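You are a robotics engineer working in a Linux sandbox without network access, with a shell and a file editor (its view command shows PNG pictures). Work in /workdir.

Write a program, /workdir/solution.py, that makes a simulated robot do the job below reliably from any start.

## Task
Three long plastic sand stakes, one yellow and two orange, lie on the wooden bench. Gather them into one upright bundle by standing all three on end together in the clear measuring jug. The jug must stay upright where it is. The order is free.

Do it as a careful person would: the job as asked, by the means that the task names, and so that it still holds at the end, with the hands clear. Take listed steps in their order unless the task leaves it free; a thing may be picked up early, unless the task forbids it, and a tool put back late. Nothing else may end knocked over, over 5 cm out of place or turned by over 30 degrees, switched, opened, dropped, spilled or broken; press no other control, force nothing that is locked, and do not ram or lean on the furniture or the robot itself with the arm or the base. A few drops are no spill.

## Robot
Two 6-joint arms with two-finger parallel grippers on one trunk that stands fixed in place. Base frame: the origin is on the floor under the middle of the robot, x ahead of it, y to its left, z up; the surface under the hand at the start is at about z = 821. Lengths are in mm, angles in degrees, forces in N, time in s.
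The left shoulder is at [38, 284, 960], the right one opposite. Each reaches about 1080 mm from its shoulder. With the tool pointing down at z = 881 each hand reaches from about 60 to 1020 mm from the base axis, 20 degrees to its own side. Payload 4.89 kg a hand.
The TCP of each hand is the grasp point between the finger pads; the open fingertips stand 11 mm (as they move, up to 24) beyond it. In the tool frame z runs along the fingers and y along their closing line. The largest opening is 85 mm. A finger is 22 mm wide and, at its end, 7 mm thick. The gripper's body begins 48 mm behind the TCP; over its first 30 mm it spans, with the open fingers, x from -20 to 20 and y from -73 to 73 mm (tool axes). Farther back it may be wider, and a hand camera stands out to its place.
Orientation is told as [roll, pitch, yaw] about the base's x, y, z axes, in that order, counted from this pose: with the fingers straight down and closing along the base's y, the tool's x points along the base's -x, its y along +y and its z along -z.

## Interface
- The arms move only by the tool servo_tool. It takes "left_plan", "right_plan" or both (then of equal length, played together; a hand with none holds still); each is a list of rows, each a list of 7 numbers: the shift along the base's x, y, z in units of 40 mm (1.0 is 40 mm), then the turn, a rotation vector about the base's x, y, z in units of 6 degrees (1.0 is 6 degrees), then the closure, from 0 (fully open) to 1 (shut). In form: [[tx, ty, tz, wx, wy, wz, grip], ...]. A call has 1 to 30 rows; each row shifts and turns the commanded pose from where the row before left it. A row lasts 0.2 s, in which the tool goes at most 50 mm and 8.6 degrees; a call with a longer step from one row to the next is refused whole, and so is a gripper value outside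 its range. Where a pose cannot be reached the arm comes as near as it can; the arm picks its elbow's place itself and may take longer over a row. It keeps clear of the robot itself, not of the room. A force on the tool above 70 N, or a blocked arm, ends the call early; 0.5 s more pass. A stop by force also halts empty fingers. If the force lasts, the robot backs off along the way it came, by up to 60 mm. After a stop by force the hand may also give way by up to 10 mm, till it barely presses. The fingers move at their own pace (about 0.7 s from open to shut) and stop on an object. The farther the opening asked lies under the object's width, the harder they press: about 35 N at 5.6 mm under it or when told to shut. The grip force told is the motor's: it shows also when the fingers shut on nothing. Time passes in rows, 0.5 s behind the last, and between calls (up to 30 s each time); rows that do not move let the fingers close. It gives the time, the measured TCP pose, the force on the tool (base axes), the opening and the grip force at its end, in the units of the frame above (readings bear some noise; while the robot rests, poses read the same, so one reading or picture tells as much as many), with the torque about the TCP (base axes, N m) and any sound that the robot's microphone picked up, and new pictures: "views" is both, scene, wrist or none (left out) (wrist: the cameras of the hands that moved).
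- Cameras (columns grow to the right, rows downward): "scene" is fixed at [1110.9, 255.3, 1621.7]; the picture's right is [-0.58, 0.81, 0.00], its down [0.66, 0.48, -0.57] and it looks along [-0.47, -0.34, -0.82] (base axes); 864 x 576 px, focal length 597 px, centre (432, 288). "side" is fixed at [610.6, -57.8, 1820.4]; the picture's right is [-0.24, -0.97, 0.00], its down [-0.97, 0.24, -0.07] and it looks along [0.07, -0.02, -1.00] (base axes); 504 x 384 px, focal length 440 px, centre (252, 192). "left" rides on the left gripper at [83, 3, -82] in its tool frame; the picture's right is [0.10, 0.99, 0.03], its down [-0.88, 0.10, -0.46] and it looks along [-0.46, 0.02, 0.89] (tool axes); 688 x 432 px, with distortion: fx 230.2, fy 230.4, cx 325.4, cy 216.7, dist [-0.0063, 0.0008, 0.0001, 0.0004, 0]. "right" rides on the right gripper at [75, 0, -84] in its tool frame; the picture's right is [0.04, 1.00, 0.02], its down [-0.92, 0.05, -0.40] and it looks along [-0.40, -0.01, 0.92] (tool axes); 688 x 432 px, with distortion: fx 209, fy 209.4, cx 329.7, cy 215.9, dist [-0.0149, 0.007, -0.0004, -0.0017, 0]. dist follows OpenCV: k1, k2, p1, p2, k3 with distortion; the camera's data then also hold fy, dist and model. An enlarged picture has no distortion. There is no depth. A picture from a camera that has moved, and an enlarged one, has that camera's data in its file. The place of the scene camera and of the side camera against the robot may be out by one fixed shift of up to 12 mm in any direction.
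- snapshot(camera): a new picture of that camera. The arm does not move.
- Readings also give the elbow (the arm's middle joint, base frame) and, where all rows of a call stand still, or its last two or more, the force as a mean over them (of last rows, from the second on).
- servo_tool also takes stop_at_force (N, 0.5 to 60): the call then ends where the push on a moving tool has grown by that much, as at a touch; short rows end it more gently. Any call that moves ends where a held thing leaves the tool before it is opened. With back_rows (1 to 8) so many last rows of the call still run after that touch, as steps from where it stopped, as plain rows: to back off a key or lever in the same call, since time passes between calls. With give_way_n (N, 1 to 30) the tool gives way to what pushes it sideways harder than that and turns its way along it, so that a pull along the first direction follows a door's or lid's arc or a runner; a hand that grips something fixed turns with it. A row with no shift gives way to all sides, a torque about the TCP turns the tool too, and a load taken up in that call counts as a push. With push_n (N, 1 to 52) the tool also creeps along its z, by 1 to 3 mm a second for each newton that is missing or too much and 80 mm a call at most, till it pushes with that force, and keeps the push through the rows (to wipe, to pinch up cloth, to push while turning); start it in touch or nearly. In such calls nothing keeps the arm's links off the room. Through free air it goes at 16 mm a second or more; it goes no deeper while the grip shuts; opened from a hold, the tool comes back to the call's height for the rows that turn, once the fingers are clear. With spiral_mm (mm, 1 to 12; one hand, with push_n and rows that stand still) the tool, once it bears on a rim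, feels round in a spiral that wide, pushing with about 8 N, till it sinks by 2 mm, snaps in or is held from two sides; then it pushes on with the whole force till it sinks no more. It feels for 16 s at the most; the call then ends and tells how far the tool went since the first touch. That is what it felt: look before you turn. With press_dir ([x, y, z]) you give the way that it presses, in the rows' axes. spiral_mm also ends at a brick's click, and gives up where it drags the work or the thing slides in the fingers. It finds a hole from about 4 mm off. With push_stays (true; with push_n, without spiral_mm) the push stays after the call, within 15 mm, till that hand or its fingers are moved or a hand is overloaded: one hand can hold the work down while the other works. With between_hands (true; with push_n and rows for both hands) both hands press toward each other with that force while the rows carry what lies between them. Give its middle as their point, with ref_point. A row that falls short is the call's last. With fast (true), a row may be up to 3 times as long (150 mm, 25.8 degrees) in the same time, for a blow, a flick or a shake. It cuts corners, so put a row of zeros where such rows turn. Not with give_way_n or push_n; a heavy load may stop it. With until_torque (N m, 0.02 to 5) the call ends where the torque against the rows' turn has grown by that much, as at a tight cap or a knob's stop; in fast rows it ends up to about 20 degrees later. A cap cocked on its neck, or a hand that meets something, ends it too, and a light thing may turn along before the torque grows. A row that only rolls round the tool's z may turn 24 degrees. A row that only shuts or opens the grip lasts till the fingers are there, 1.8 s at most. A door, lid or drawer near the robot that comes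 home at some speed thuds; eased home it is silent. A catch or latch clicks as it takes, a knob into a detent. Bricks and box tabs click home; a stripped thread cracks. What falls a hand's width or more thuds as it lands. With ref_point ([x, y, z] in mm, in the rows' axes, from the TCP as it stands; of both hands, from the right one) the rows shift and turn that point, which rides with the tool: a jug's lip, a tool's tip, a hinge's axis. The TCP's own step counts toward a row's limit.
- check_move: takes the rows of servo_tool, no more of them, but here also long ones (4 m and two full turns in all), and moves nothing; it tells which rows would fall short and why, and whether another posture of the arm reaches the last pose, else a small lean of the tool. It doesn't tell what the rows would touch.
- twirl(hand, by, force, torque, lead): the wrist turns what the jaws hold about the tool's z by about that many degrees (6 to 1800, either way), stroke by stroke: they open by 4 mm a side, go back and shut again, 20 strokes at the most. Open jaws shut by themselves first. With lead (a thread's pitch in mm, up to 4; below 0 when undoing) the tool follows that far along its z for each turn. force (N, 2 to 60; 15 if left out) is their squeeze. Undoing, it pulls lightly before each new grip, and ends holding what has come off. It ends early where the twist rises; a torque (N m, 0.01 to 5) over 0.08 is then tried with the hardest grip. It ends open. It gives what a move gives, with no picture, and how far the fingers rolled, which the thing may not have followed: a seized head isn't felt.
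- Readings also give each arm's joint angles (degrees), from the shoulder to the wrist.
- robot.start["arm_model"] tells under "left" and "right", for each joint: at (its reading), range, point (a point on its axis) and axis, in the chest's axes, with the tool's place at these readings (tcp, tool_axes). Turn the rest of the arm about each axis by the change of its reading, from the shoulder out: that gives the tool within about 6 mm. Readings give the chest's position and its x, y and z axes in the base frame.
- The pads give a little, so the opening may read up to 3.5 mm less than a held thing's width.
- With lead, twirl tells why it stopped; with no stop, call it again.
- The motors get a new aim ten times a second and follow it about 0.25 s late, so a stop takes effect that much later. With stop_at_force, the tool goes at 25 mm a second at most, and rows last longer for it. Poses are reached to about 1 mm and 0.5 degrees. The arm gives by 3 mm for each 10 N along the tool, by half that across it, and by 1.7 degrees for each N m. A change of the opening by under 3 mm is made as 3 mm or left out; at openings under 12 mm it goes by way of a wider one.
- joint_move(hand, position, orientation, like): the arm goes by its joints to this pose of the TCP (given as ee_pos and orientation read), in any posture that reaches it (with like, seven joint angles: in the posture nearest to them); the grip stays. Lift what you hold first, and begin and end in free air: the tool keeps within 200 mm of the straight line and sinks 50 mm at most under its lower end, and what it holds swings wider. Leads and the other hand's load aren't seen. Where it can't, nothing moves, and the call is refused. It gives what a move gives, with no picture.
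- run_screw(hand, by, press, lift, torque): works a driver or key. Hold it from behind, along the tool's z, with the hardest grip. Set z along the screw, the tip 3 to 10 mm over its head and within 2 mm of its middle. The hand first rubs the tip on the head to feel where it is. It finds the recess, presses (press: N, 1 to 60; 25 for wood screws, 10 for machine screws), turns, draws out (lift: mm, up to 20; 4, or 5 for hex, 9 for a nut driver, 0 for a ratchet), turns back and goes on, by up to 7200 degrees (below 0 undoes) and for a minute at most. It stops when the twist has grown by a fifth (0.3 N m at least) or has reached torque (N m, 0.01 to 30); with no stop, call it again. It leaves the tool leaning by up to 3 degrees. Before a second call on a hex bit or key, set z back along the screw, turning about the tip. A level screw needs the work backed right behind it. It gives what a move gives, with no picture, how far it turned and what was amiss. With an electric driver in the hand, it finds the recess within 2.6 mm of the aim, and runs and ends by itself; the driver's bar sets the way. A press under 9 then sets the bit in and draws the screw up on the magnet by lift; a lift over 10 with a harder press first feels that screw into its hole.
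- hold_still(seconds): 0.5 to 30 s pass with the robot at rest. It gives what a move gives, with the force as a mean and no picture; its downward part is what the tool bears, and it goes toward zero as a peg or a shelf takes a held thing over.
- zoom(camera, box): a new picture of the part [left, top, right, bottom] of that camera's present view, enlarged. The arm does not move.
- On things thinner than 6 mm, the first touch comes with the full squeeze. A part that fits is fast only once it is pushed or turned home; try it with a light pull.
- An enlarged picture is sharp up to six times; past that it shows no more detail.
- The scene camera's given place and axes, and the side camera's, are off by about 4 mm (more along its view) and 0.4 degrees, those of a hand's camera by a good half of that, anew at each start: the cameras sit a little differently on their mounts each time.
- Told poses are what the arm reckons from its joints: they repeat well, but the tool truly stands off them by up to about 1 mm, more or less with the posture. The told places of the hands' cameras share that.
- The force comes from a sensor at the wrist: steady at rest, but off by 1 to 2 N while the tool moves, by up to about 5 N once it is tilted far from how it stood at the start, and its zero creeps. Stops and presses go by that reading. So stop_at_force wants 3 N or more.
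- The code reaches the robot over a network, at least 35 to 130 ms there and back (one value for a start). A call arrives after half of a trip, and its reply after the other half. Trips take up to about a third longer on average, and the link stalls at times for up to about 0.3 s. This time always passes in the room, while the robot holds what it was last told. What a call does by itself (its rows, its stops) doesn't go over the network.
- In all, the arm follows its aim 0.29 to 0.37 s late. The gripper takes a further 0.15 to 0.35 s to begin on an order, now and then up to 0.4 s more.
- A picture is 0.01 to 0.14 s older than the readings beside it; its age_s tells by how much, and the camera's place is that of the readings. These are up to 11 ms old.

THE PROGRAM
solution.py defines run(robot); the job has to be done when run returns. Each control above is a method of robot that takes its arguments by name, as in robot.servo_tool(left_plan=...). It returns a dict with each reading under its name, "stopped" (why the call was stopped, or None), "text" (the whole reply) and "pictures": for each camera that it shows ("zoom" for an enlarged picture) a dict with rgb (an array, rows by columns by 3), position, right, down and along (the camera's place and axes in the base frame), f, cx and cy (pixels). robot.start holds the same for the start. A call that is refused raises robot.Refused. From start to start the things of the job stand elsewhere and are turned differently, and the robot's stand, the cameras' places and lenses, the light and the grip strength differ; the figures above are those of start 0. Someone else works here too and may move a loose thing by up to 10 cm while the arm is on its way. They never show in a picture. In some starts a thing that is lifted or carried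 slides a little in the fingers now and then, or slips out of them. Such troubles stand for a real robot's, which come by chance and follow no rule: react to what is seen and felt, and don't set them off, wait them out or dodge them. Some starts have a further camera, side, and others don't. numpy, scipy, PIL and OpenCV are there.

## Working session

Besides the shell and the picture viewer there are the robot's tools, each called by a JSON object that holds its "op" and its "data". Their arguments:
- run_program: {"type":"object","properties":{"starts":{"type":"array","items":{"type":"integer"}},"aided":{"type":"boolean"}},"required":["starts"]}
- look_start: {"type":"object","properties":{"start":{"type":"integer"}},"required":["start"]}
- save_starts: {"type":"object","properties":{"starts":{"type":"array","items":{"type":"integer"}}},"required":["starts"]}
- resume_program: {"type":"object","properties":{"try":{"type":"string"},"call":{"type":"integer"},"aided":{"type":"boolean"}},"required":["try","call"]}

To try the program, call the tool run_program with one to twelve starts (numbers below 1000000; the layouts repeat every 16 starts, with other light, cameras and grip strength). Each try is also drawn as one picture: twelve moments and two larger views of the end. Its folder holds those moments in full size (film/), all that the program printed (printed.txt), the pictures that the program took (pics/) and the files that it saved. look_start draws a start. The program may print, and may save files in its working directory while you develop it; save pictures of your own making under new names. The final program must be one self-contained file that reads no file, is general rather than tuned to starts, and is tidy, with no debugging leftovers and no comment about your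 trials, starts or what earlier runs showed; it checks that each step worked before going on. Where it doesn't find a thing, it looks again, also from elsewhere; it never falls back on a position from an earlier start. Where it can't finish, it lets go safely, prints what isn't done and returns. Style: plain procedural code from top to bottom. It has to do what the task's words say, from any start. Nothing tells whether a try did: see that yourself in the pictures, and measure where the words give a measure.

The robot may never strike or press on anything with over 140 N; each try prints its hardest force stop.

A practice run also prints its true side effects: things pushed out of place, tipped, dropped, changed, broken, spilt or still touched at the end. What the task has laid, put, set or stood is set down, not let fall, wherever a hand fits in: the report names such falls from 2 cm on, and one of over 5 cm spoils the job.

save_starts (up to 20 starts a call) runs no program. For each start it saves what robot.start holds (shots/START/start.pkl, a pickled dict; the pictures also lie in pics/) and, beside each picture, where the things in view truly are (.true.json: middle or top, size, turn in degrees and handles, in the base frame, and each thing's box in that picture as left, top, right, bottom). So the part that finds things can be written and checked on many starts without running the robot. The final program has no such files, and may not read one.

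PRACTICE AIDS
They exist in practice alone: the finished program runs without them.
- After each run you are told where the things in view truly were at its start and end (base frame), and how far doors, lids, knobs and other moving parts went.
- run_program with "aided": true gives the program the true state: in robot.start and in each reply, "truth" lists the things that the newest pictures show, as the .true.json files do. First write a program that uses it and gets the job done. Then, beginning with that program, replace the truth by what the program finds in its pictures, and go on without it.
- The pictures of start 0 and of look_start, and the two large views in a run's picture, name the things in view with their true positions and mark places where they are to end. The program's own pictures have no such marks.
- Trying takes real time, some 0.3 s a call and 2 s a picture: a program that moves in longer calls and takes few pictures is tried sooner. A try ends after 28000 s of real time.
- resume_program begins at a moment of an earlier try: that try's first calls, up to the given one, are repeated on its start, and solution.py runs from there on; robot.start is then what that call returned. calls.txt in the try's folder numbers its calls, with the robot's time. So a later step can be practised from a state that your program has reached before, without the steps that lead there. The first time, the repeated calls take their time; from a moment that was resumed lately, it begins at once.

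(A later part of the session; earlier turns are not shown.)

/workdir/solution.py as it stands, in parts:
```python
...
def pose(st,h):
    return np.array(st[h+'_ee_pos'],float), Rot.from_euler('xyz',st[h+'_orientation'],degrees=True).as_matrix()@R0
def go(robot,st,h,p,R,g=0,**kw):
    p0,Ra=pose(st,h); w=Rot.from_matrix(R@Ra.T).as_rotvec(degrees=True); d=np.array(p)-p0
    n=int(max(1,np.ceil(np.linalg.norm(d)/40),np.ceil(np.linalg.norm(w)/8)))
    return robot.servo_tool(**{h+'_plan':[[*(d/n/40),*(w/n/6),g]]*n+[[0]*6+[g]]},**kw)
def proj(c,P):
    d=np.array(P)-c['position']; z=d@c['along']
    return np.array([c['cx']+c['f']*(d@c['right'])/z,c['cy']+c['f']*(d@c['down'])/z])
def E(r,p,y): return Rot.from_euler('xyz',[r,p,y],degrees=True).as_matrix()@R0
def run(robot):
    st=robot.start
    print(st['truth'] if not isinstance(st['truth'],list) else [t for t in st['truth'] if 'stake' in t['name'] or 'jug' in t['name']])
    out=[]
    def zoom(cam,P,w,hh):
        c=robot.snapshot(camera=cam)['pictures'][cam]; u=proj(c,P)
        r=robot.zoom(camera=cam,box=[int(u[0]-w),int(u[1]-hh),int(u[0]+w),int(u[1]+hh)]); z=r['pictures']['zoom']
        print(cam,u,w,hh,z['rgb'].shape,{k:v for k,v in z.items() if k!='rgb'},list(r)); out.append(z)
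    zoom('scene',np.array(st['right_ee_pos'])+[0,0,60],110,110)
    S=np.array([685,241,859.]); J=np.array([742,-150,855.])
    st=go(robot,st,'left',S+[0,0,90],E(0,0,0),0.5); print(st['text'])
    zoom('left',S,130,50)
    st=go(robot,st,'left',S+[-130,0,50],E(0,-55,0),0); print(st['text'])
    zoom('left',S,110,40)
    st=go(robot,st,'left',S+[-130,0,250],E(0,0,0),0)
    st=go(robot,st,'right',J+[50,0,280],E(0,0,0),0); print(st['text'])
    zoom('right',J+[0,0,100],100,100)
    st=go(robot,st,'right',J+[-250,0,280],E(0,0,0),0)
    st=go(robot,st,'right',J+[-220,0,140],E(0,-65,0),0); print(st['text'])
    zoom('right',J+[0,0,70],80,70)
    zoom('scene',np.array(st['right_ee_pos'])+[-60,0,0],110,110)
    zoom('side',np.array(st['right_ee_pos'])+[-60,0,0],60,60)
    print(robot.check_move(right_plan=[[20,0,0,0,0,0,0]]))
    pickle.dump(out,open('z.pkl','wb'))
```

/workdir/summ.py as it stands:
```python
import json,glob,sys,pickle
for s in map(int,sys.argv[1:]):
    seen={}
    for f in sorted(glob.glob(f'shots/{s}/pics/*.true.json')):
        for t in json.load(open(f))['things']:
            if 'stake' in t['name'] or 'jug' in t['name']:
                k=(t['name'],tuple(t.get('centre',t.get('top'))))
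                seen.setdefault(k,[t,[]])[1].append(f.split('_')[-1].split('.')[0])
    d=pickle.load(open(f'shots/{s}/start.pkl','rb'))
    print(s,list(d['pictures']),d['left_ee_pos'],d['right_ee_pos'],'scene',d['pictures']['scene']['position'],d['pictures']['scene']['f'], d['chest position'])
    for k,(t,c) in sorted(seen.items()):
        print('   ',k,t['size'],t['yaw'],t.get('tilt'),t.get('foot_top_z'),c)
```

{"op": "run_program", "data": {"starts": [1], "aided": true}}

```text
start 1: the program ran to its end; ended at 15 s after 21 calls; force stops 0; side effects: none; picture: runs/002_start1/film.png
truly, at the start (base frame, mm): sand stake middle [784.0, -425.0, 859.0], turned 148.0 degrees; jug top [742.0, -150.0, 855.0], turned 136.0 degrees; sand stake middle [775.0, 208.0, 859.0], turned -100.0 degrees; sand stake middle [685.0, 241.0, 859.0], turned -95.0 degrees; measuring jug middle [732.0, -140.0, 921.0], turned 136.0 degrees; clothes peg jaw middle [899.0, -262.0, 865.0], turned to -0.0 degrees (shut 0.0, open 13.0); clothes peg middle [898.0, -256.0, 858.0], turned 98.0 degrees; clothes peg jaw middle [936.0, -268.0, 865.0], turned to -0.0 degrees (shut 0.0, open 13.0); clothes peg middle [933.0, -264.0, 858.0], turned 129.0 degrees; clothes peg jaw middle [945.0, -240.0, 865.0], turned to -0.0 degrees (shut 0.0, open 13.0); rechargeable cell middle [955.0, -368.0, 862.0], turned -88.0 degrees; clothes peg middle [949.0, -244.0, 858.0], turned -53.0 degrees; soap bar middle [894.0, 285.0, 889.0], turned -177.0 degrees; yellow wind-up lantern light button middle [962.0, -544.0, 992.0], slid to -0.0 (shut 0.0, open 3.0); rechargeable cell middle [956.0, -395.0, 862.0], turned -88.0 degrees; wind-up lantern crank middle [912.0, -546.0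, 893.0], turned to -0.0 degrees (shut 0.0, open 360.0)
truly, at the end (base frame, mm): sand stake middle [784.0, -425.0, 859.0], turned 148.0 degrees; jug top [742.0, -150.0, 855.0], turned 136.0 degrees; sand stake middle [775.0, 208.0, 859.0], turned -100.0 degrees; sand stake middle [685.0, 241.0, 859.0], turned -95.0 degrees; measuring jug middle [732.0, -140.0, 921.0], turned 136.0 degrees; battery drawer middle [821.0, -201.0, 738.0], slid to 0.0 (shut 0.0, open 348.0); soap bar middle [894.0, 285.0, 889.0], turned -177.0 degrees; clothes peg jaw middle [899.0, -262.0, 865.0], turned to -0.0 degrees (shut 0.0, open 13.0); clothes peg middle [898.0, -256.0, 858.0], turned 98.0 degrees; laundry capsule middle [916.0, 208.0, 859.0], turned -108.0 degrees
truly, parts that move: clothes peg jaw turns from 0 (shut) to 13 (open) degrees: -0 at the start, -0 to -0 on the way, -0 at the end; clothes peg jaw turns from 0 (shut) to 13 (open) degrees: -0 at the start, -0 to -0 on the way, -0 at the end; clothes peg jaw turns from 0 (shut) to 13 (open) degrees: -0 at the start, -0 to -0 on the way, -0 at the end; yellow wind-up lantern light button slides from 0 (shut) to 3 (open) mm: -0 at the start, -0 to -0 on the way, -0 at the end; wind-up lantern crank turns from 0 (shut) to 360 (open) degrees: -0 at the start, -0 to -0 on the way, -0 at the end; token drawer slides from 0 (shut) to 348 (open) mm: 0 at the start, 0 to 0 on the way, 0 at the end; clothes peg jaw turns from 0 (shut) to 13 (open) degrees: -0 at the start, -0 to -0 on the way, -0 at the end; laundry scale tare button slides from 0 (shut) to 3 (open) mm: -0 at the start, -0 to -0 on the way, -0 at the end
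387]), 'along': array([-0.4594,  0.5785, -0.674 ]), 'f': 1690.2, 'cx': 686.0, 'cy': 494.8, 'age_s': 0.069} ['stopped', 'text', '2.62 times; it has an f, cx and cy of its own', 'truth', 'pictures']
side [352.76304298 165.93135115] 60 60 (384, 504, 3) {'position': array([ 724.4,   88.7, 1887.1]), 'right': array([-0.9989, -0.0464,  0.    ]), 'down': array([-0.0457,  0.9842, -0.1708]), 'along': array([ 0.0079, -0.1706, -0.9853]), 'f': 1080.5, 'cx': -68.0, 'cy': 278.4, 'age_s': 0.096} ['stopped', 'text', '3.20 times; it has an f, cx and cy of its own', 'truth', 'pictures']
{'stopped': None, 'text': 'right hand would fall short: row 1 (row 1: joint 3 at its end (1 is at the shoulder); short by 217.0 mm and 0.0 degrees; no clear posture reaches the last pose from here)', 'right hand would fall short': 'row 1 (row 1: joint 3 at its end (1 is at the shoulder); short by 217.0 mm and 0.0 degrees; no clear posture reaches the last pose from here)', 'truth': [{'name': 'sand stake', 'centre': [784.0, -425.0, 859.0], 'size': [193.0, 27.0, 16.0], 'yaw': 148.0, 'tilt': 0, 'foot_top_z': [851.0, 867.0]}, {'name': 'jug', 'top': [742.0, -150.0, 855.0], 'size': [69.0, 69.0], 'yaw': 136.0}, {'name': 'sand stake', 'centre': [775.0, 208.0, 859.0], 'size': [193.0, 27.0, 16.0], 'yaw': -100.0, 'tilt': 0, 'foot_top_z': [851.0, 867.0]}, {'name': 'sand stake', 'centre': [685.0, 241.0, 859.0], 'size': [193.0, 27.0, 16.0], 'yaw': -95.0, 'tilt': 0, 'foot_top_z': [851.0, 867.0]}, {'name': 'measuring jug', 'centre': [732.0, -140.0, 921.0], 'size': [167.0, 116.0, 140.0], 'yaw': 136.0, 'tilt': 0, 'foot_top_z': [851.0, 991.0], 'handles': [[677.0, -86.0, 928.0]]}, {'name': 'battery drawer', 'centre': [821.0, -201.0, 738.0], 'handles': [[620.0, -208.0, 740.0]], 'moves': 'slides', 'axis': [-1.0, -0.04, 0.0], 'now':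 0.0, 'shut_open': [0.0, 348.0]}, {'name': 'soap bar', 'centre': [894.0, 285.0, 889.0], 'size': [77.0, 50.0, 29.0], 'yaw': -177.0, 'tilt': 90, 'foot_top_z': [851.0, 928.0]}, {'name': 'clothes peg jaw', 'centre': [899.0, -262.0, 865.0], 'handles': [[894.0, -226.0, 868.0]], 'moves': 'turns', 'axis': [-0.99, -0.15, 0.0], 'pivot': [899.0, -258.0, 861.0], 'now': -0.0, 'shut_open': [0.0, 13.0]}, {'name': 'clothes peg', 'centre': [898.0, -256.0, 858.0], 'size': [74.0, 10.0, 6.0], 'yaw': 98.0, 'tilt': 0, 'foot_top_z': [855.0, 861.0]}, {'name': 'laundry capsule', 'centre': [916.0, 208.0, 859.0], 'size': [31.0, 29.0, 16.0], 'yaw': -108.0, 'tilt': 0, 'foot_top_z': [851.0, 867.0]}], 'pictures': {}}
```

{"op": "save_starts", "data": {"starts": [16,17,18,19,20,21,22,23,1000,1001,500002,500003]}}

```text
shots/16: start.pkl, pics/000_scene.true.json, pics/000_right.true.json, pics/000_left.true.json, pics/000_side.true.json
shots/17: start.pkl, pics/000_scene.true.json, pics/000_right.true.json, pics/000_left.true.json, pics/000_side.true.json
shots/18: start.pkl, pics/000_scene.true.json, pics/000_right.true.json, pics/000_left.true.json, pics/000_side.true.json
shots/19: start.pkl, pics/000_scene.true.json, pics/000_right.true.json, pics/000_left.true.json, pics/000_side.true.json
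shots/20: start.pkl, pics/000_scene.true.json, pics/000_right.true.json, pics/000_left.true.json, pics/000_side.true.json
shots/21: start.pkl, pics/000_scene.true.json, pics/000_right.true.json, pics/000_left.true.json, pics/000_side.true.json
shots/22: start.pkl, pics/000_scene.true.json, pics/000_right.true.json, pics/000_left.true.json, pics/000_side.true.json
shots/23: start.pkl, pics/000_scene.true.json, pics/000_right.true.json, pics/000_left.true.json, pics/000_side.true.json
shots/1000: start.pkl, pics/000_scene.true.json, pics/000_right.true.json, pics/000_left.true.json, pics/000_side.true.json
shots/1001: start.pkl, pics/000_scene.true.json, pics/000_right.true.json, pics/000_left.true.json, pics/000_side.true.json
shots/500002: start.pkl, pics/000_scene.true.json, pics/000_right.true.json, pics/000_left.true.json, pics/000_side.true.json
shots/500003: start.pkl, pics/000_scene.true.json, pics/000_right.true.json, pics/000_left.true.json, pics/000_side.true.json
```

```bash
cd /workdir; python3 summ.py 16 17 18 19 1000 500002 | cut -c1-130; python3 summ.py 20 21 22 23 1001 500003 | grep -v '^ ' | cut -c1-150; ls runs/002_start1 runs/002_start1/pics; cut -c1-260 runs/002_start1/printed.txt | grep -v -E '^(chest|.*elbow|.*torque|.*grasp_force)' | head -60; cat runs/002_start1/calls.txt | cut -c1-150
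```

```text
16 ['scene', 'right', 'left', 'side'] [551.0, 251.5, 1057.3] [616.4, -281.6, 1110.4] scene [1089.1 -508.6 1567.8] 668.5 [0.2, 0.0,
    ('jug', (892.0, -62.0, 826.0)) [67.0, 67.0] -180.0 None None ['left', 'right', 'scene', 'side']
    ('measuring jug', (877.0, -62.0, 889.0)) [161.0, 112.0, 135.0] -180.0 2 [819.0, 959.0] ['left', 'right', 'scene', 'side']
    ('sand stake', (706.0, 171.0, 829.0)) [186.0, 26.0, 16.0] -100.0 0 [821.0, 837.0] ['left', 'right', 'scene', 'side']
    ('sand stake', (784.0, -345.0, 829.0)) [186.0, 26.0, 16.0] 126.0 0 [821.0, 837.0] ['left', 'right', 'scene', 'side']
    ('sand stake', (830.0, 138.0, 829.0)) [186.0, 26.0, 16.0] 45.0 0 [821.0, 837.0] ['left', 'right', 'scene', 'side']
17 ['scene', 'right', 'left', 'side'] [574.9, 186.6, 1126.8] [518.7, -211.5, 1166.4] scene [1198.   -90.3 1716.8] 784.9 [0.0, 0.0,
    ('jug', (742.0, -150.0, 855.0)) [69.0, 69.0] 136.0 None None ['left', 'right', 'scene', 'side']
    ('measuring jug', (732.0, -140.0, 921.0)) [167.0, 116.0, 140.0] 136.0 0 [851.0, 991.0] ['left', 'right', 'scene', 'side']
    ('sand stake', (685.0, 241.0, 859.0)) [193.0, 27.0, 16.0] -95.0 0 [851.0, 867.0] ['left', 'right', 'scene', 'side']
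    ('sand stake', (775.0, 208.0, 859.0)) [193.0, 27.0, 16.0] -100.0 0 [851.0, 867.0] ['left', 'right', 'scene', 'side']
    ('sand stake', (784.0, -425.0, 859.0)) [193.0, 27.0, 16.0] 148.0 0 [851.0, 867.0] ['left', 'right', 'scene', 'side']
18 ['scene', 'right', 'left', 'side'] [542.5, 368.7, 1068.3] [546.9, -127.8, 1050.8] scene [1235.1  257.2 1716. ] 642.3 [0.1, 0.1,
    ('jug', (759.0, -59.0, 826.0)) [68.0, 68.0] -2.0 None None ['left', 'right', 'scene', 'side']
    ('measuring jug', (773.0, -59.0, 891.0)) [163.0, 113.0, 137.0] -2.0 0 [822.0, 959.0] ['left', 'right', 'scene', 'side']
    ('sand stake', (719.0, -291.0, 831.0)) [189.0, 26.0, 16.0] -84.0 0 [822.0, 839.0] ['left', 'right', 'scene', 'side']
    ('sand stake', (770.0, 311.0, 831.0)) [189.0, 26.0, 16.0] -99.0 0 [822.0, 839.0] ['left', 'right', 'scene', 'side']
    ('sand stake', (866.0, 370.0, 831.0)) [189.0, 26.0, 16.0] 100.0 0 [822.0, 839.0] ['left', 'right', 'scene', 'side']
19 ['scene', 'right', 'left', 'side'] [664.2, 460.5, 1056.6] [539.3, -151.3, 1118.2] scene [1023.8 -543.9 1658.3] 565.2 [-0.1, 0.1
    ('jug', (823.0, 63.0, 833.0)) [68.0, 68.0] -161.0 None None ['left', 'right', 'scene', 'side']
    ('measuring jug', (810.0, 58.0, 898.0)) [164.0, 114.0, 137.0] -161.0 0 [829.0, 966.0] ['left', 'right', 'scene', 'side']
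    ('sand stake', (771.0, 558.0, 837.0)) [189.0, 26.0, 16.0] -112.0 0 [829.0, 845.0] ['left', 'right', 'scene', 'side']
    ('sand stake', (789.0, 262.0, 837.0)) [189.0, 26.0, 16.0] 133.0 0 [829.0, 845.0] ['left', 'right', 'scene', 'side']
    ('sand stake', (810.0, -280.0, 837.0)) [189.0, 26.0, 16.0] 118.0 0 [829.0, 845.0] ['left', 'right', 'scene', 'side']
1000 ['scene', 'right', 'left', 'side'] [575.9, 394.4, 1067.6] [545.4, -130.0, 1138.0] scene [1037.3  499.6 1697.9] 572.7 [0.0, -0
    ('jug', (775.0, 55.0, 854.0)) [69.0, 69.0] -177.0 None None ['left', 'right', 'scene', 'side']
    ('measuring jug', (761.0, 54.0, 920.0)) [167.0, 115.0, 139.0] -177.0 0 [850.0, 989.0] ['left', 'right', 'scene', 'side']
    ('sand stake', (675.0, 259.0, 858.0)) [192.0, 27.0, 16.0] -69.0 0 [850.0, 866.0] ['left', 'right', 'scene', 'side']
    ('sand stake', (814.0, 351.0, 858.0)) [192.0, 27.0, 16.0] 66.0 0 [850.0, 866.0] ['left', 'right', 'scene', 'side']
    ('sand stake', (847.0, -171.0, 858.0)) [192.0, 27.0, 16.0] 93.0 0 [850.0, 866.0] ['left', 'right', 'scene', 'side']
500002 ['scene', 'right', 'left', 'side'] [492.6, 268.0, 1140.9] [566.8, -218.5, 1064.9] scene [1193.8 -144.3 1756.6] 722.1 [-0.1,
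    ('jug', (759.0, -59.0, 826.0)) [68.0, 68.0] -2.0 None None ['left', 'right', 'scene', 'side']
    ('measuring jug', (773.0, -59.0, 891.0)) [163.0, 113.0, 137.0] -2.0 0 [822.0, 959.0] ['left', 'right', 'scene', 'side']
    ('sand stake', (719.0, -291.0, 831.0)) [189.0, 26.0, 16.0] -84.0 0 [822.0, 839.0] ['left', 'right', 'scene', 'side']
    ('sand stake', (770.0, 311.0, 831.0)) [189.0, 26.0, 16.0] -99.0 0 [822.0, 839.0] ['left', 'right', 'scene', 'side']
    ('sand stake', (866.0, 370.0, 831.0)) [189.0, 26.0, 16.0] 100.0 0 [822.0, 839.0] ['left', 'right', 'scene', 'side']
20 ['scene', 'right', 'left', 'side'] [551.9, 100.5, 1123.7] [572.7, -314.6, 1091.2] scene [1146.4   31.3 1703.7] 791.3 [-0.2, -0.0, 959.9]
21 ['scene', 'right', 'left', 'side'] [602.4, 334.6, 1142.8] [535.3, -165.5, 1164.9] scene [1256.3 -150.6 1761.1] 791.3 [0.1, -0.0, 960.0]
22 ['scene', 'right', 'left', 'side'] [632.9, 444.7, 1032.5] [471.7, -48.6, 1114.5] scene [ 895.2 -321.6 1556.3] 664.7 [-0.0, 0.0, 959.9]
23 ['scene', 'right', 'left', 'side'] [513.5, 223.8, 1206.9] [452.8, -141.9, 1221.0] scene [1077.  -417.1 1887.1] 713.5 [-0.1, -0.2, 960.0]
1001 ['scene', 'right', 'left', 'side'] [550.9, 304.8, 1122.4] [526.7, -192.9, 1075.4] scene [1134.2  741.8 1894.6] 775.6 [0.1, -0.2, 960.1]
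500003 ['scene', 'right', 'left', 'side'] [601.9, 469.6, 1052.8] [541.1, -145.7, 1085.4] scene [1065.   792.8 1642.3] 528.9 [0.1, 0.1, 960.1]
runs/002_start1:
calls.txt
film
film.png
pics
printed.txt
solution.py
z.pkl

runs/002_start1/pics:
000_left.json
000_left.png
000_right.json
000_right.png
000_scene.json
000_scene.png
000_side.json
000_side.png
001_scene.json
001_scene.png
002_zoom.json
002_zoom.png
004_left.json
004_left.png
005_zoom.json
005_zoom.png
007_left.json
007_left.png
008_zoom.json
008_zoom.png
012_right.json
012_right.png
013_zoom.json
013_zoom.png
017_right.json
017_right.png
018_zoom.json
018_zoom.png
019_scene.json
019_scene.png
020_zoom.json
020_zoom.png
021_side.json
021_side.png
022_zoom.json
022_zoom.png
[{'name': 'sand stake', 'centre': [784.0, -425.0, 859.0], 'size': [193.0, 27.0, 16.0], 'yaw': 148.0, 'tilt': 0, 'foot_top_z': [851.0, 867.0]}, {'name': 'jug', 'top': [742.0, -150.0, 855.0], 'size': [69.0, 69.0], 'yaw': 136.0}, {'name': 'sand stake', 'centre': 
scene [299.63710766 195.36905417] 110 110 (576, 864, 3) {'position': array([1052.5, -668.4, 1545.7]), 'right': array([0.7831, 0.6219, 0.    ]), 'down': array([ 0.4191, -0.5278, -0.7387]), 'along': array([-0.4594,  0.5785, -0.674 ]), 'f': 1690.2, 'cx': 780.2, '
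time: 2.3
left_ee_pos: [685.2, 240.6, 949.1]
left_orientation: [0.0, 0.0, -0.1]
left_force: [0.2, -0.5, 0.3]
left_finger_gap: 41.9
left_joint angles: [4.1, 24.5, 0.0, 88.9, 113.4, 90.0, 4.1]
right_ee_pos: [607.3, -323.7, 1113.9]
right_orientation: [0.1, -0.1, 0.0]
right_force: [-0.2, 0.4, 0.6]
right_finger_gap: 85.1
right_joint angles: [-4.0, 6.5, 0.0, 87.4, 93.9, 89.9, -3.9]
left joints allow a turn about the tool's z of: [180.0, -170.0]
left [345.79015577 210.61234081] 130 50 (433, 688, 3) {'position': array([ 602.3,  245.1, 1032.8]), 'right': array([-0.0348,  0.9964, -0.0765]), 'down': array([0.8791, 0.0669, 0.4718]), 'along': array([ 0.4753, -0.0509, -0.8783]), 'f': 542.5, 'cx': 327.3, 'cy'
time: 4.7
left_ee_pos: [554.6, 242.1, 909.5]
left_orientation: [-0.2, -55.0, 0.2]
left_force: [-1.7, -1.0, -0.4]
left_finger_gap: 85.1
left_joint angles: [8.2, 23.9, 0.0, 143.1, 221.6, 96.6, 4.8]
right_ee_pos: [607.2, -323.7, 1114.0]
right_orientation: [0.1, -0.1, 0.0]
right_force: [0.0, 0.6, 0.6]
right_finger_gap: 85.1
right_joint angles: [-4.0, 6.5, 0.0, 87.4, 93.9, 89.9, -4.0]
left joints allow a turn about the tool's z of: [180.0, -170.0]
left [345.24231006 219.49544547] 110 40 (433, 688, 3) {'position': array([438.2, 246.4, 890. ]), 'right': array([ 0.0428,  0.9962, -0.0755]), 'down': array([0.1195, 0.0699, 0.9904]), 'along': array([ 0.9919, -0.0514, -0.1162]), 'f': 644.0, 'cx': 324.4, 'cy': 2
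time: 9.4
left_ee_pos: [555.3, 240.8, 1109.4]
left_orientation: [-0.1, 0.0, 0.1]
left_force: [-0.2, -0.5, 0.3]
left_finger_gap: 85.1
left_joint angles: [5.1, 2.5, 0.0, 92.3, 94.9, 89.9, 5.2]
right_ee_pos: [792.3, -150.0, 1135.0]
right_orientation: [0.0, 0.0, 0.0]
right_force: [-0.5, -0.1, 0.2]
right_finger_gap: 85.1
right_joint angles: [10.3, 43.4, 0.0, 30.6, 74.0, 90.0, 10.4]
right joints allow a turn about the tool's z of: [160.0, -180.0]
right [354.31721273 157.93283666] 100 100 (433, 688, 3) {'position': array([ 710.1, -150.6, 1222.7]), 'right': array([-0.032 ,  0.9965, -0.0763]), 'down': array([0.8881, 0.0634, 0.4552]), 'along': array([ 0.4585, -0.0532, -0.8871]), 'f': 394.4, 'cx': 313.8, 'c
time: 14.8
left_ee_pos: [555.3, 240.5, 1109.4]
left_orientation: [-0.1, 0.0, 0.1]
left_force: [-0.1, -0.4, 0.0]
left_finger_gap: 85.1
left_joint angles: [5.1, 2.5, 0.0, 92.3, 94.9, 89.9, 5.2]
right_ee_pos: [521.5, -150.2, 995.4]
right_orientation: [0.2, -64.8, -0.4]
right_force: [0.6, -4.3, 0.8]
right_finger_gap: 85.1
right_joint angles: [26.5, 17.4, 0.0, 137.8, 217.4, 114.0, 12.2]
right joints allow a turn about the tool's z of: [160.0, -180.0]
right [352.60099447 200.37682576] 80 70 (433, 688, 3) {'position': array([ 407.3, -150.2,  958.2]), 'right': array([ 0.0625,  0.9962, -0.0606]), 'down': array([-0.0334,  0.0628,  0.9975]), 'along': array([ 0.9975, -0.0602,  0.0372]), 'f': 557.4, 'cx': 307.3, '
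scene [335.69749962 209.41446153] 110 110 (576, 864, 3) {'position': array([1052.5, -668.4, 1545.7]), 'right': array([0.7831, 0.6219, 0.    ]), 'down': array([ 0.4191, -0.5278, -0.7387]), 'along': array([-0.4594,  0.5785, -0.674 ]), 'f': 1690.2, 'cx': 686.0, '
side [352.76304298 165.93135115] 60 60 (384, 504, 3) {'position': array([ 724.4,   88.7, 1887.1]), 'right': array([-0.9989, -0.0464,  0.    ]), 'down': array([-0.0457,  0.9842, -0.1708]), 'along': array([ 0.0079, -0.1706, -0.9853]), 'f': 1080.5, 'cx': -68.0, '
{'stopped': None, 'text': 'right hand would fall short: row 1 (row 1: joint 3 at its end (1 is at the shoulder); short by 217.0 mm and 0.0 degrees; no clear posture reaches the last pose from here)', 'right hand would fall short': 'row 1 (row 1: joint 3 at its
1 0.1 s snapshot
2 0.1 s zoom
3 2.3 s servo_tool
4 2.3 s snapshot
5 2.4 s zoom
6 4.7 s servo_tool
7 4.8 s snapshot
8 4.8 s zoom
9 7.1 s servo_tool
10 9.4 s servo_tool
11 9.5 s snapshot
12 9.6 s zoom
13 12.1 s servo_tool
14 14.8 s servo_tool
15 14.8 s snapshot
16 14.9 s zoom
17 14.9 s snapshot
18 15.0 s zoom
19 15.1 s snapshot
20 15.2 s zoom
21 15.2 s check_move
```

```bash
cd /workdir; cat > tile.py <<'E'
import sys,cv2,numpy as np
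def tile(ims,n,w=None):
    if w: ims=[cv2.resize(i,(w,int(i.shape[0]*w/i.shape[1])),interpolation=cv2.INTER_AREA) for i in ims]
    H=max(i.shape[0] for i in ims);W=max(i.shape[1] for i in ims)
    ims=[cv2.copyMakeBorder(i,0,H-i.shape[0],0,W-i.shape[1],0) for i in ims]
    while len(ims)%n: ims.append(ims[0]*0)
    return np.vstack([np.hstack(ims[i:i+n]) for i in range(0,len(ims),n)])
if __name__=='__main__':
    cv2.imwrite(sys.argv[1],tile([cv2.imread(f) for f in sys.argv[4:]],int(sys.argv[2]),int(sys.argv[3])))
E
P=runs/002_start1/pics; python3 tile.py v/a.png 2 688 $P/005_zoom.png $P/008_zoom.png $P/013_zoom.png $P/018_zoom.png $P/002_zoom.png $P/020_zoom.png
```

```text
(no output)
```

View /workdir/v/a.png

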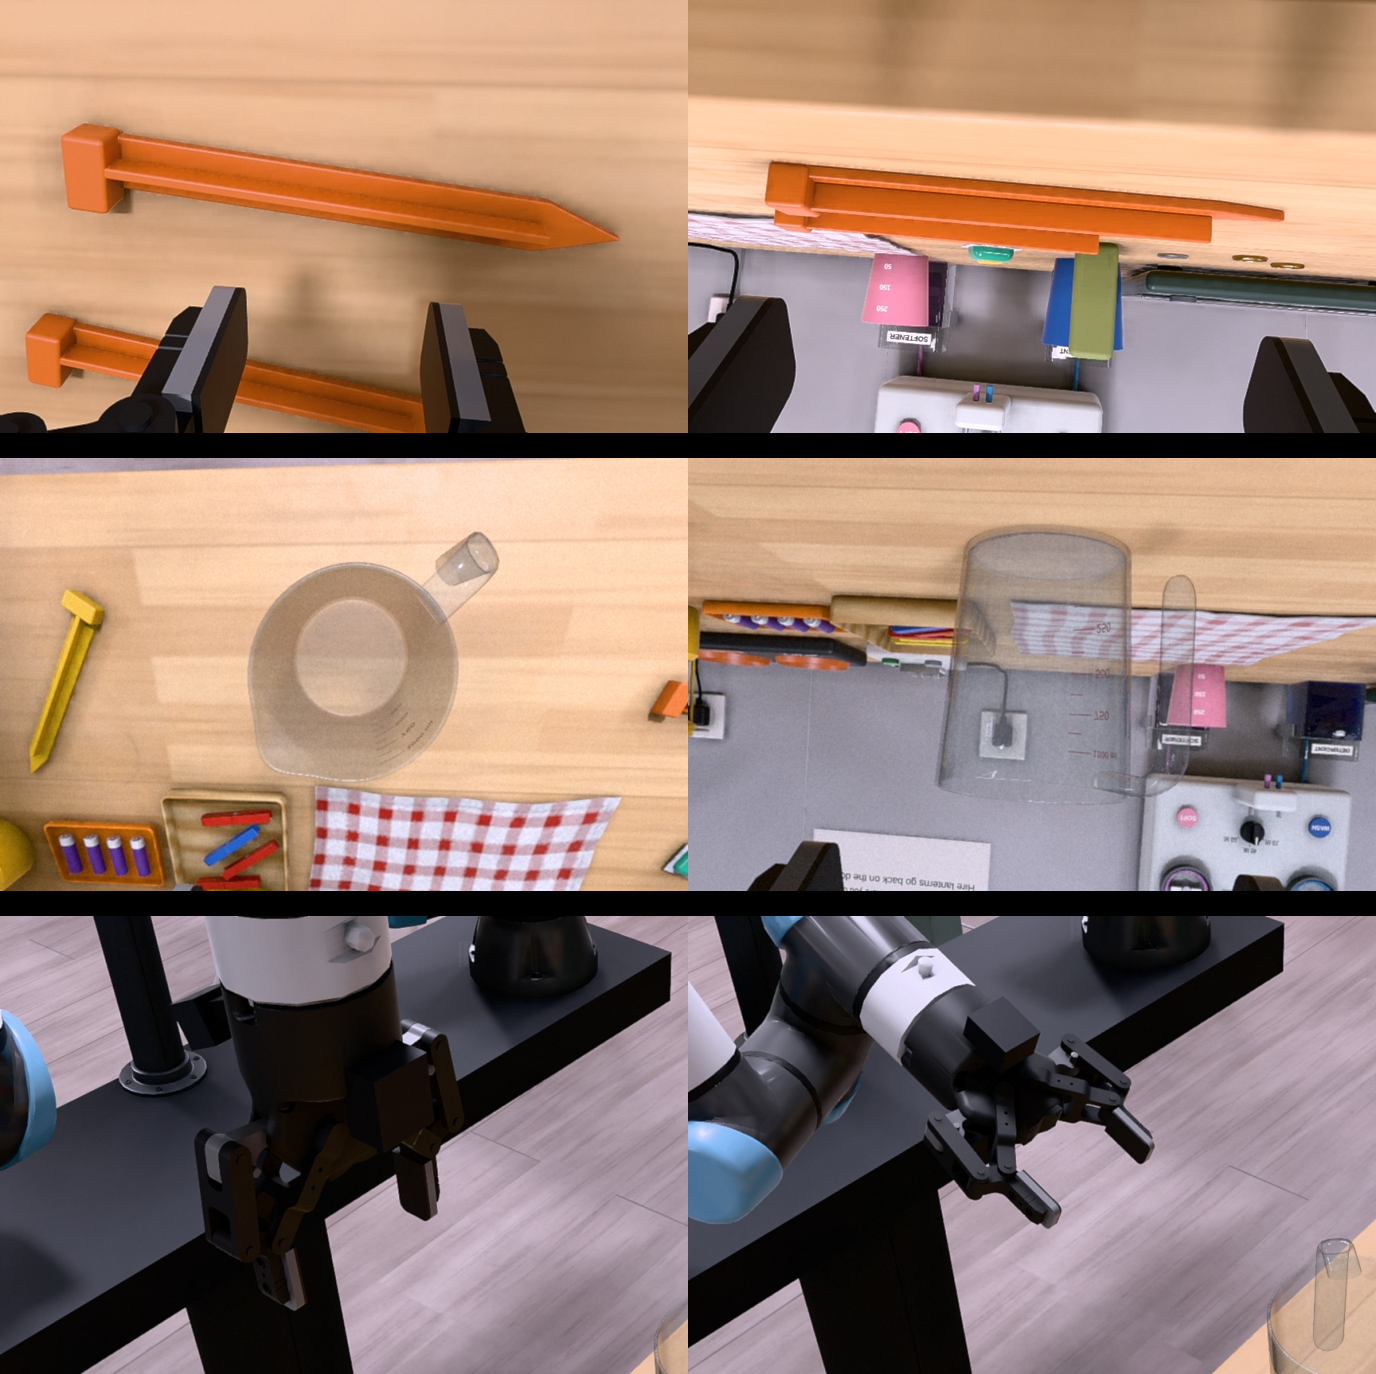

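```bash
cd /workdir; python3 - <<'E'
s=open('solution.py').read()
s=s[:s.index('def run(')]
open('devbase.py','w').write(s)
s+='''
def run(robot):
    st=robot.start
    def zoom(cam,P,w,hh):
        c=robot.snapshot(camera=cam)['pictures'][cam]; u=proj(c,P)
        robot.zoom(camera=cam,box=[int(u[0]-w),int(u[1]-hh),int(u[0]+w),int(u[1]+hh)])
    P=np.array([520,200,1200.])
    st=go(robot,st,'left',P,E(0,0,0),0.68)
    st=go(robot,st,'right',[520,-200,1330],E(0,0,90),0)
    st=go(robot,st,'right',[520,-200,1310],E(0,-65,90),0); print(st['text'])
    zoom('right',P+[0,0,80],90,60)
    st=go(robot,st,'left',P,E(0,0,90),0.68); print(st['text'])
    zoom('right',P+[0,0,80],90,60)
    st=go(robot,st,'left',P,E(0,0,0),0.38)
    st=go(robot,st,'left',P,E(0,0,-90),0.38); print(st['text'])
    zoom('right',P+[0,0,80],90,60)
'''
open('solution.py','w').write(s)
E
```

```text
(no output)
```

{"op": "run_program", "data": {"starts": [1], "aided": true}}

```text
start 1: the program ran to its end; ended at 18 s after 12 calls; force stops 0; side effects: none; picture: runs/004_start1/film.png
truly, at the start (base frame, mm): sand stake middle [784.0, -425.0, 859.0], turned 148.0 degrees; jug top [742.0, -150.0, 855.0], turned 136.0 degrees; sand stake middle [775.0, 208.0, 859.0], turned -100.0 degrees; sand stake middle [685.0, 241.0, 859.0], turned -95.0 degrees; measuring jug middle [732.0, -140.0, 921.0], turned 136.0 degrees; clothes peg jaw middle [899.0, -262.0, 865.0], turned to -0.0 degrees (shut 0.0, open 13.0); clothes peg middle [898.0, -256.0, 858.0], turned 98.0 degrees; clothes peg jaw middle [936.0, -268.0, 865.0], turned to -0.0 degrees (shut 0.0, open 13.0); clothes peg middle [933.0, -264.0, 858.0], turned 129.0 degrees; clothes peg jaw middle [945.0,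 -240.0, 865.0], turned to -0.0 degrees (shut 0.0, open 13.0); rechargeable cell middle [955.0, -368.0, 862.0], turned -88.0 degrees; clothes peg middle [949.0, -244.0, 858.0], turned -53.0 degrees; soap bar middle [894.0, 285.0, 889.0], turned -177.0 degrees; yellow wind-up lantern light button middle [962.0, -544.0, 992.0], slid to -0.0 (shut 0.0, open 3.0); rechargeable cell middle [956.0, -395.0, 862.0], turned -88.0 degrees; wind-up lantern crank middle [912.0, -546.0, 893.0], turned to -0.0 degrees (shut 0.0, open 360.0)
truly, at the end (base frame, mm): sand stake middle [784.0, -425.0, 859.0], turned 148.0 degrees; jug top [742.0, -150.0, 855.0], turned 136.0 degrees; sand stake middle [775.0, 208.0, 859.0], turned -100.0 degrees; sand stake middle [685.0, 241.0, 859.0], turned -95.0 degrees
truly, parts that move: clothes peg jaw turns from 0 (shut) to 13 (open) degrees: -0 at the start, -0 to -0 on the way, -0 at the end; clothes peg jaw turns from 0 (shut) to 13 (open) degrees: -0 at the start, -0 to -0 on the way, -0 at the end; clothes peg jaw turns from 0 (shut) to 13 (open) degrees: -0 at the start, -0 to -0 on the way, -0 at the end; yellow wind-up lantern light button slides from 0 (shut) to 3 (open) mm: -0 at the start, -0 to -0 on the way, -0 at the end; wind-up lantern crank turns from 0 (shut) to 360 (open) degrees: -0 at the start, -0 to -0 on the way, -0 at the end
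time: 7.5
left_ee_pos: [519.6, 199.9, 1199.9]
left_orientation: [-0.1, -0.2, 0.0]
left_force: [-0.1, -0.1, 0.3]
left_ft_torque: [0.02, -0.01, -0.02]
left_finger_gap: 27.7
left_grasp_force: 0.0
left_joint angles: [10.3, 0.4, 0.0, 81.3, 81.9, 90.0, 10.3]
left_elbow: [62.1, 413.0, 1384.9]
right_ee_pos: [519.6, -200.5, 1310.3]
right_orientation: [1.1, -65.0, 88.9]
right_force: [1.0, -4.5, 1.8]
right_ft_torque: [0.04, -0.06, 0.18]
right_finger_gap: 85.1
right_grasp_force: 0.1
right_joint angles: [-16.9, -3.8, 0.0, 81.8, 45.9, 29.9, -125.4]
right_elbow: [34.9, -405.0, 1384.1]
right joints allow a turn about the tool's z of: [300.0, -50.0]
chest position: [-0.0, 0.2, 960.0]
chest axes: [[1.0, 0.0, 0.0001], [0.0, 1.0, 0.0], [-0.0001, 0.0, 1.0]]
time: 10.9
left_ee_pos: [519.8, 200.0, 1199.9]
left_orientation: [-0.1, 0.2, 89.8]
left_force: [-1.1, 0.2, 0.3]
left_ft_torque: [-0.02, -0.15, -0.01]
left_finger_gap: 27.7
left_grasp_force: 0.0
left_joint angles: [10.2, 0.4, 0.0, 81.3, 81.9, 89.8, 100.0]
left_elbow: [62.1, 413.0, 1384.9]
right_ee_pos: [519.5, -200.4, 1310.2]
right_orientation: [1.1, -65.0, 88.9]
right_force: [1.0, -4.6, 1.6]
right_ft_torque: [0.08, -0.05, 0.18]
right_finger_gap: 85.1
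right_grasp_force: 0.0
right_joint angles: [-16.9, -3.8, 0.0, 81.8, 45.9, 30.0, -125.4]
right_elbow: [34.9, -405.0, 1384.1]
left joints allow a turn about the tool's z of: [270.0, -70.0]
chest position: [-0.0, 0.2, 960.0]
chest axes: [[1.0, 0.0, 0.0], [0.0, 1.0, 0.0], [0.0, 0.0, 1.0]]
time: 17.7
left_ee_pos: [520.0, 200.0, 1200.0]
left_orientation: [0.1, -0.1, -90.0]
left_force: [-0.2, 0.0, 0.0]
left_ft_torque: [-0.01, -0.03, 0.0]
left_finger_gap: 52.5
left_grasp_force: 0.0
left_joint angles: [10.3, 0.5, 0.0, 81.2, 81.8, 89.9, -79.7]
left_elbow: [62.0, 412.8, 1385.0]
right_ee_pos: [519.5, -200.4, 1310.2]
right_orientation: [1.1, -65.0, 88.9]
right_force: [1.4, -4.3, 1.3]
right_ft_torque: [0.09, -0.04, 0.23]
right_finger_gap: 85.1
right_grasp_force: 0.0
right_joint angles: [-16.9, -3.8, 0.0, 81.8, 45.9, 30.0, -125.4]
right_elbow: [34.9, -405.0, 1384.1]
left joints allow a turn about the tool's z of: [90.0, -250.0]
chest position: [-0.0, 0.2, 960.0]
chest axes: [[1.0, 0.0, 0.0], [0.0, 1.0, 0.0], [0.0, 0.0, 1.0]]
```

```bash
cd /workdir; cat > util.py <<'E'
import json,cv2,numpy as np,glob,pickle
from tile import tile
def load(f):
    c=json.load(open(f.replace('.png','.json')))
    c={k:(np.array(v,float) if isinstance(v,list) else v) for k,v in c.items()}
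    c['rgb']=cv2.imread(f)[:,:,::-1].copy(); return c
def truth(s):
    for d in (s,s%16,s%16+16):
        fs=glob.glob(f'shots/{d}/pics/*.true.json')
        if fs: break
    st={};jug=None
    for f in fs:
        for t in json.load(open(f))['things']:
            if t['name']=='sand stake': st[tuple(t['centre'])]=t
            if t['name']=='jug': jug=t
    return list(st.values()),jug
E
python3 - <<'E'
from util import *
ims=[]
for f in sorted(glob.glob('runs/004_start1/pics/*zoom.png')):
    c=load(f)
    X,Z=np.meshgrid(np.arange(-120,100,1/3),np.arange(200,-40,-1/3))
    P=np.stack([X+520,X*0+200,Z+1200],-1)-c['position']
    z=P@c['along'];u=c['cx']+c['f']*(P@c['right'])/z;v=c['cy']+c['f']*(P@c['down'])/z
    im=cv2.remap(c['rgb'][:,:,::-1],u.astype('f'),v.astype('f'),1)
    im=(255*(im/255)**.6).astype('uint8')
    for x in range(-120,100,20):
        cv2.line(im,((x+120)*3,0),((x+120)*3,720),(0,255,0),1); cv2.putText(im,str(x),((x+120)*3,12),0,.45,(0,0,255))
    for z in range(-40,200,20):
        cv2.line(im,(0,(200-z)*3),(720,(200-z)*3),(0,255,0),1); cv2.putText(im,str(z),(0,(200-z)*3),0,.45,(0,0,255))
    ims.append(im)
cv2.imwrite('v/a.png',np.hstack(ims))
E
```

```text
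(no output)
```

View /workdir/v/a.png

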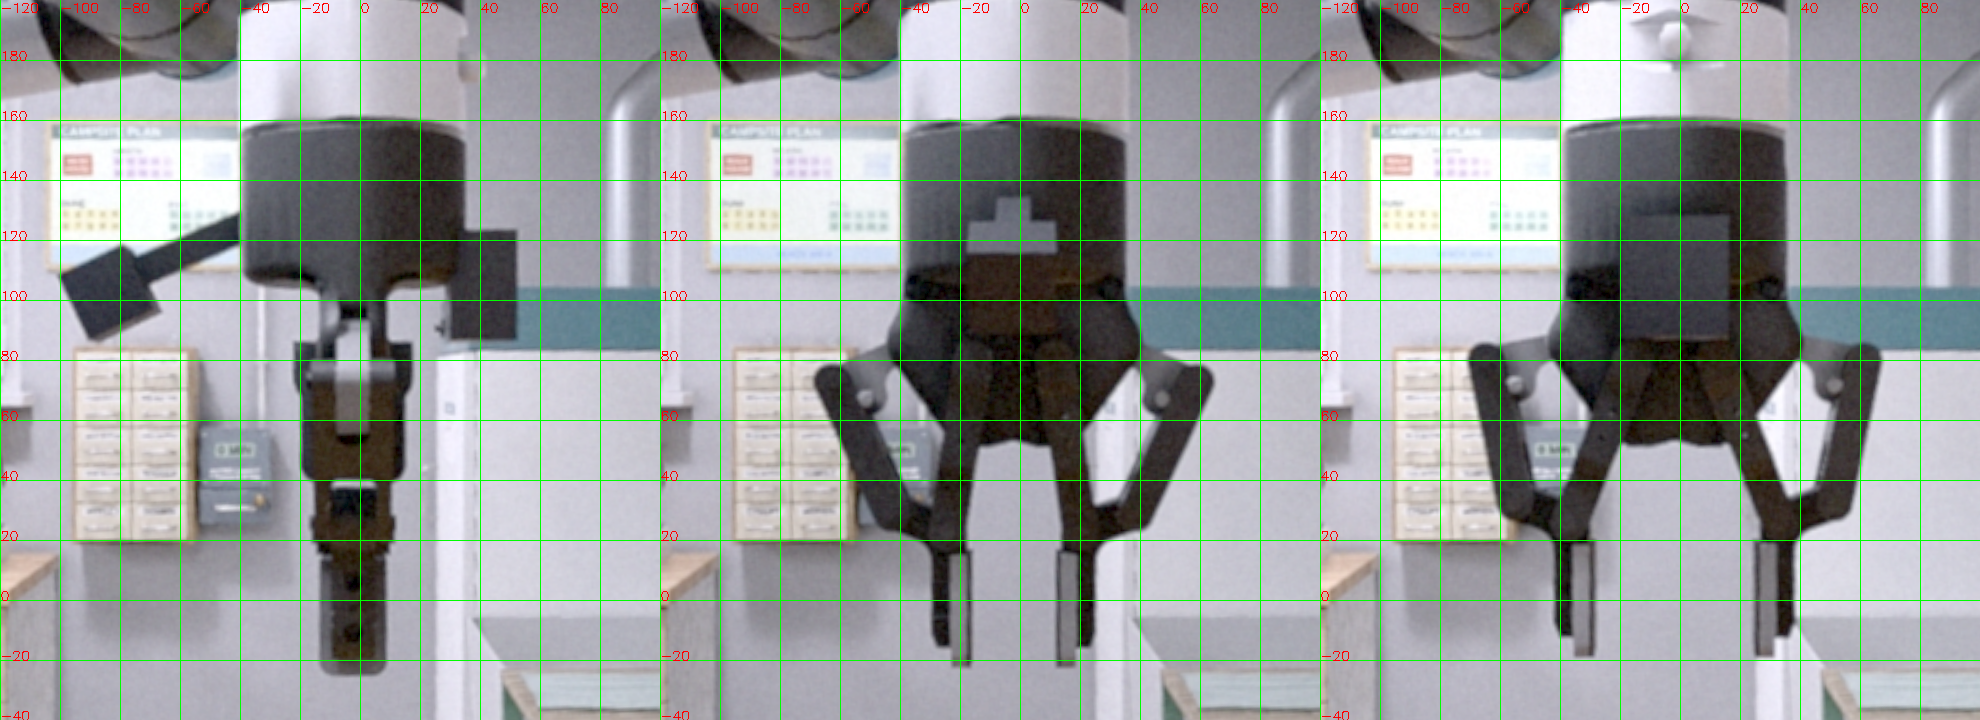

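```bash
cd /workdir; cat devbase.py > solution.py; cat >> solution.py <<'E'
def rows(st,h,p,R,n):
    p0,Ra=pose(st,h); w=Rot.from_matrix(R@Ra.T).as_rotvec(degrees=True); d=np.array(p)-p0
    return [[*(d/n/40),*(w/n/6),0]]*n+[[0]*7]
def run(robot):
    st=robot.start
    J=np.array([t for t in st['truth'] if t['name']=='jug'][0]['top'])
    z=(st['left_ee_pos'][2]+st['right_ee_pos'][2])/2+30
    def zoom(cam,c,P,r):
        u=proj(c,P); w=r*c['f']/((P-c['position'])@c['along'])
        try: robot.zoom(camera=cam,box=[int(u[0]-w),int(u[1]-w),int(u[0]+w),int(u[1]+w)])
        except robot.Refused as e: print('refused',e)
    for yl,yr in ((440,-130),(130,-440)):
        st=robot.servo_tool(left_plan=rows(st,'left',[740,yl,z],E(0,-20,0),14),right_plan=rows(st,'right',[740,yr,z],E(0,-20,0),14),views='both')
        if st['stopped']: print(st['stopped'])
        h='right' if yl>300 else 'left'
        zoom(h,st['pictures'][h],J+[0,0,80],150)
    zoom('scene',st['pictures']['scene'],J+[0,0,80],150)
    print(list(st['pictures']))
E
```

```text
(no output)
```

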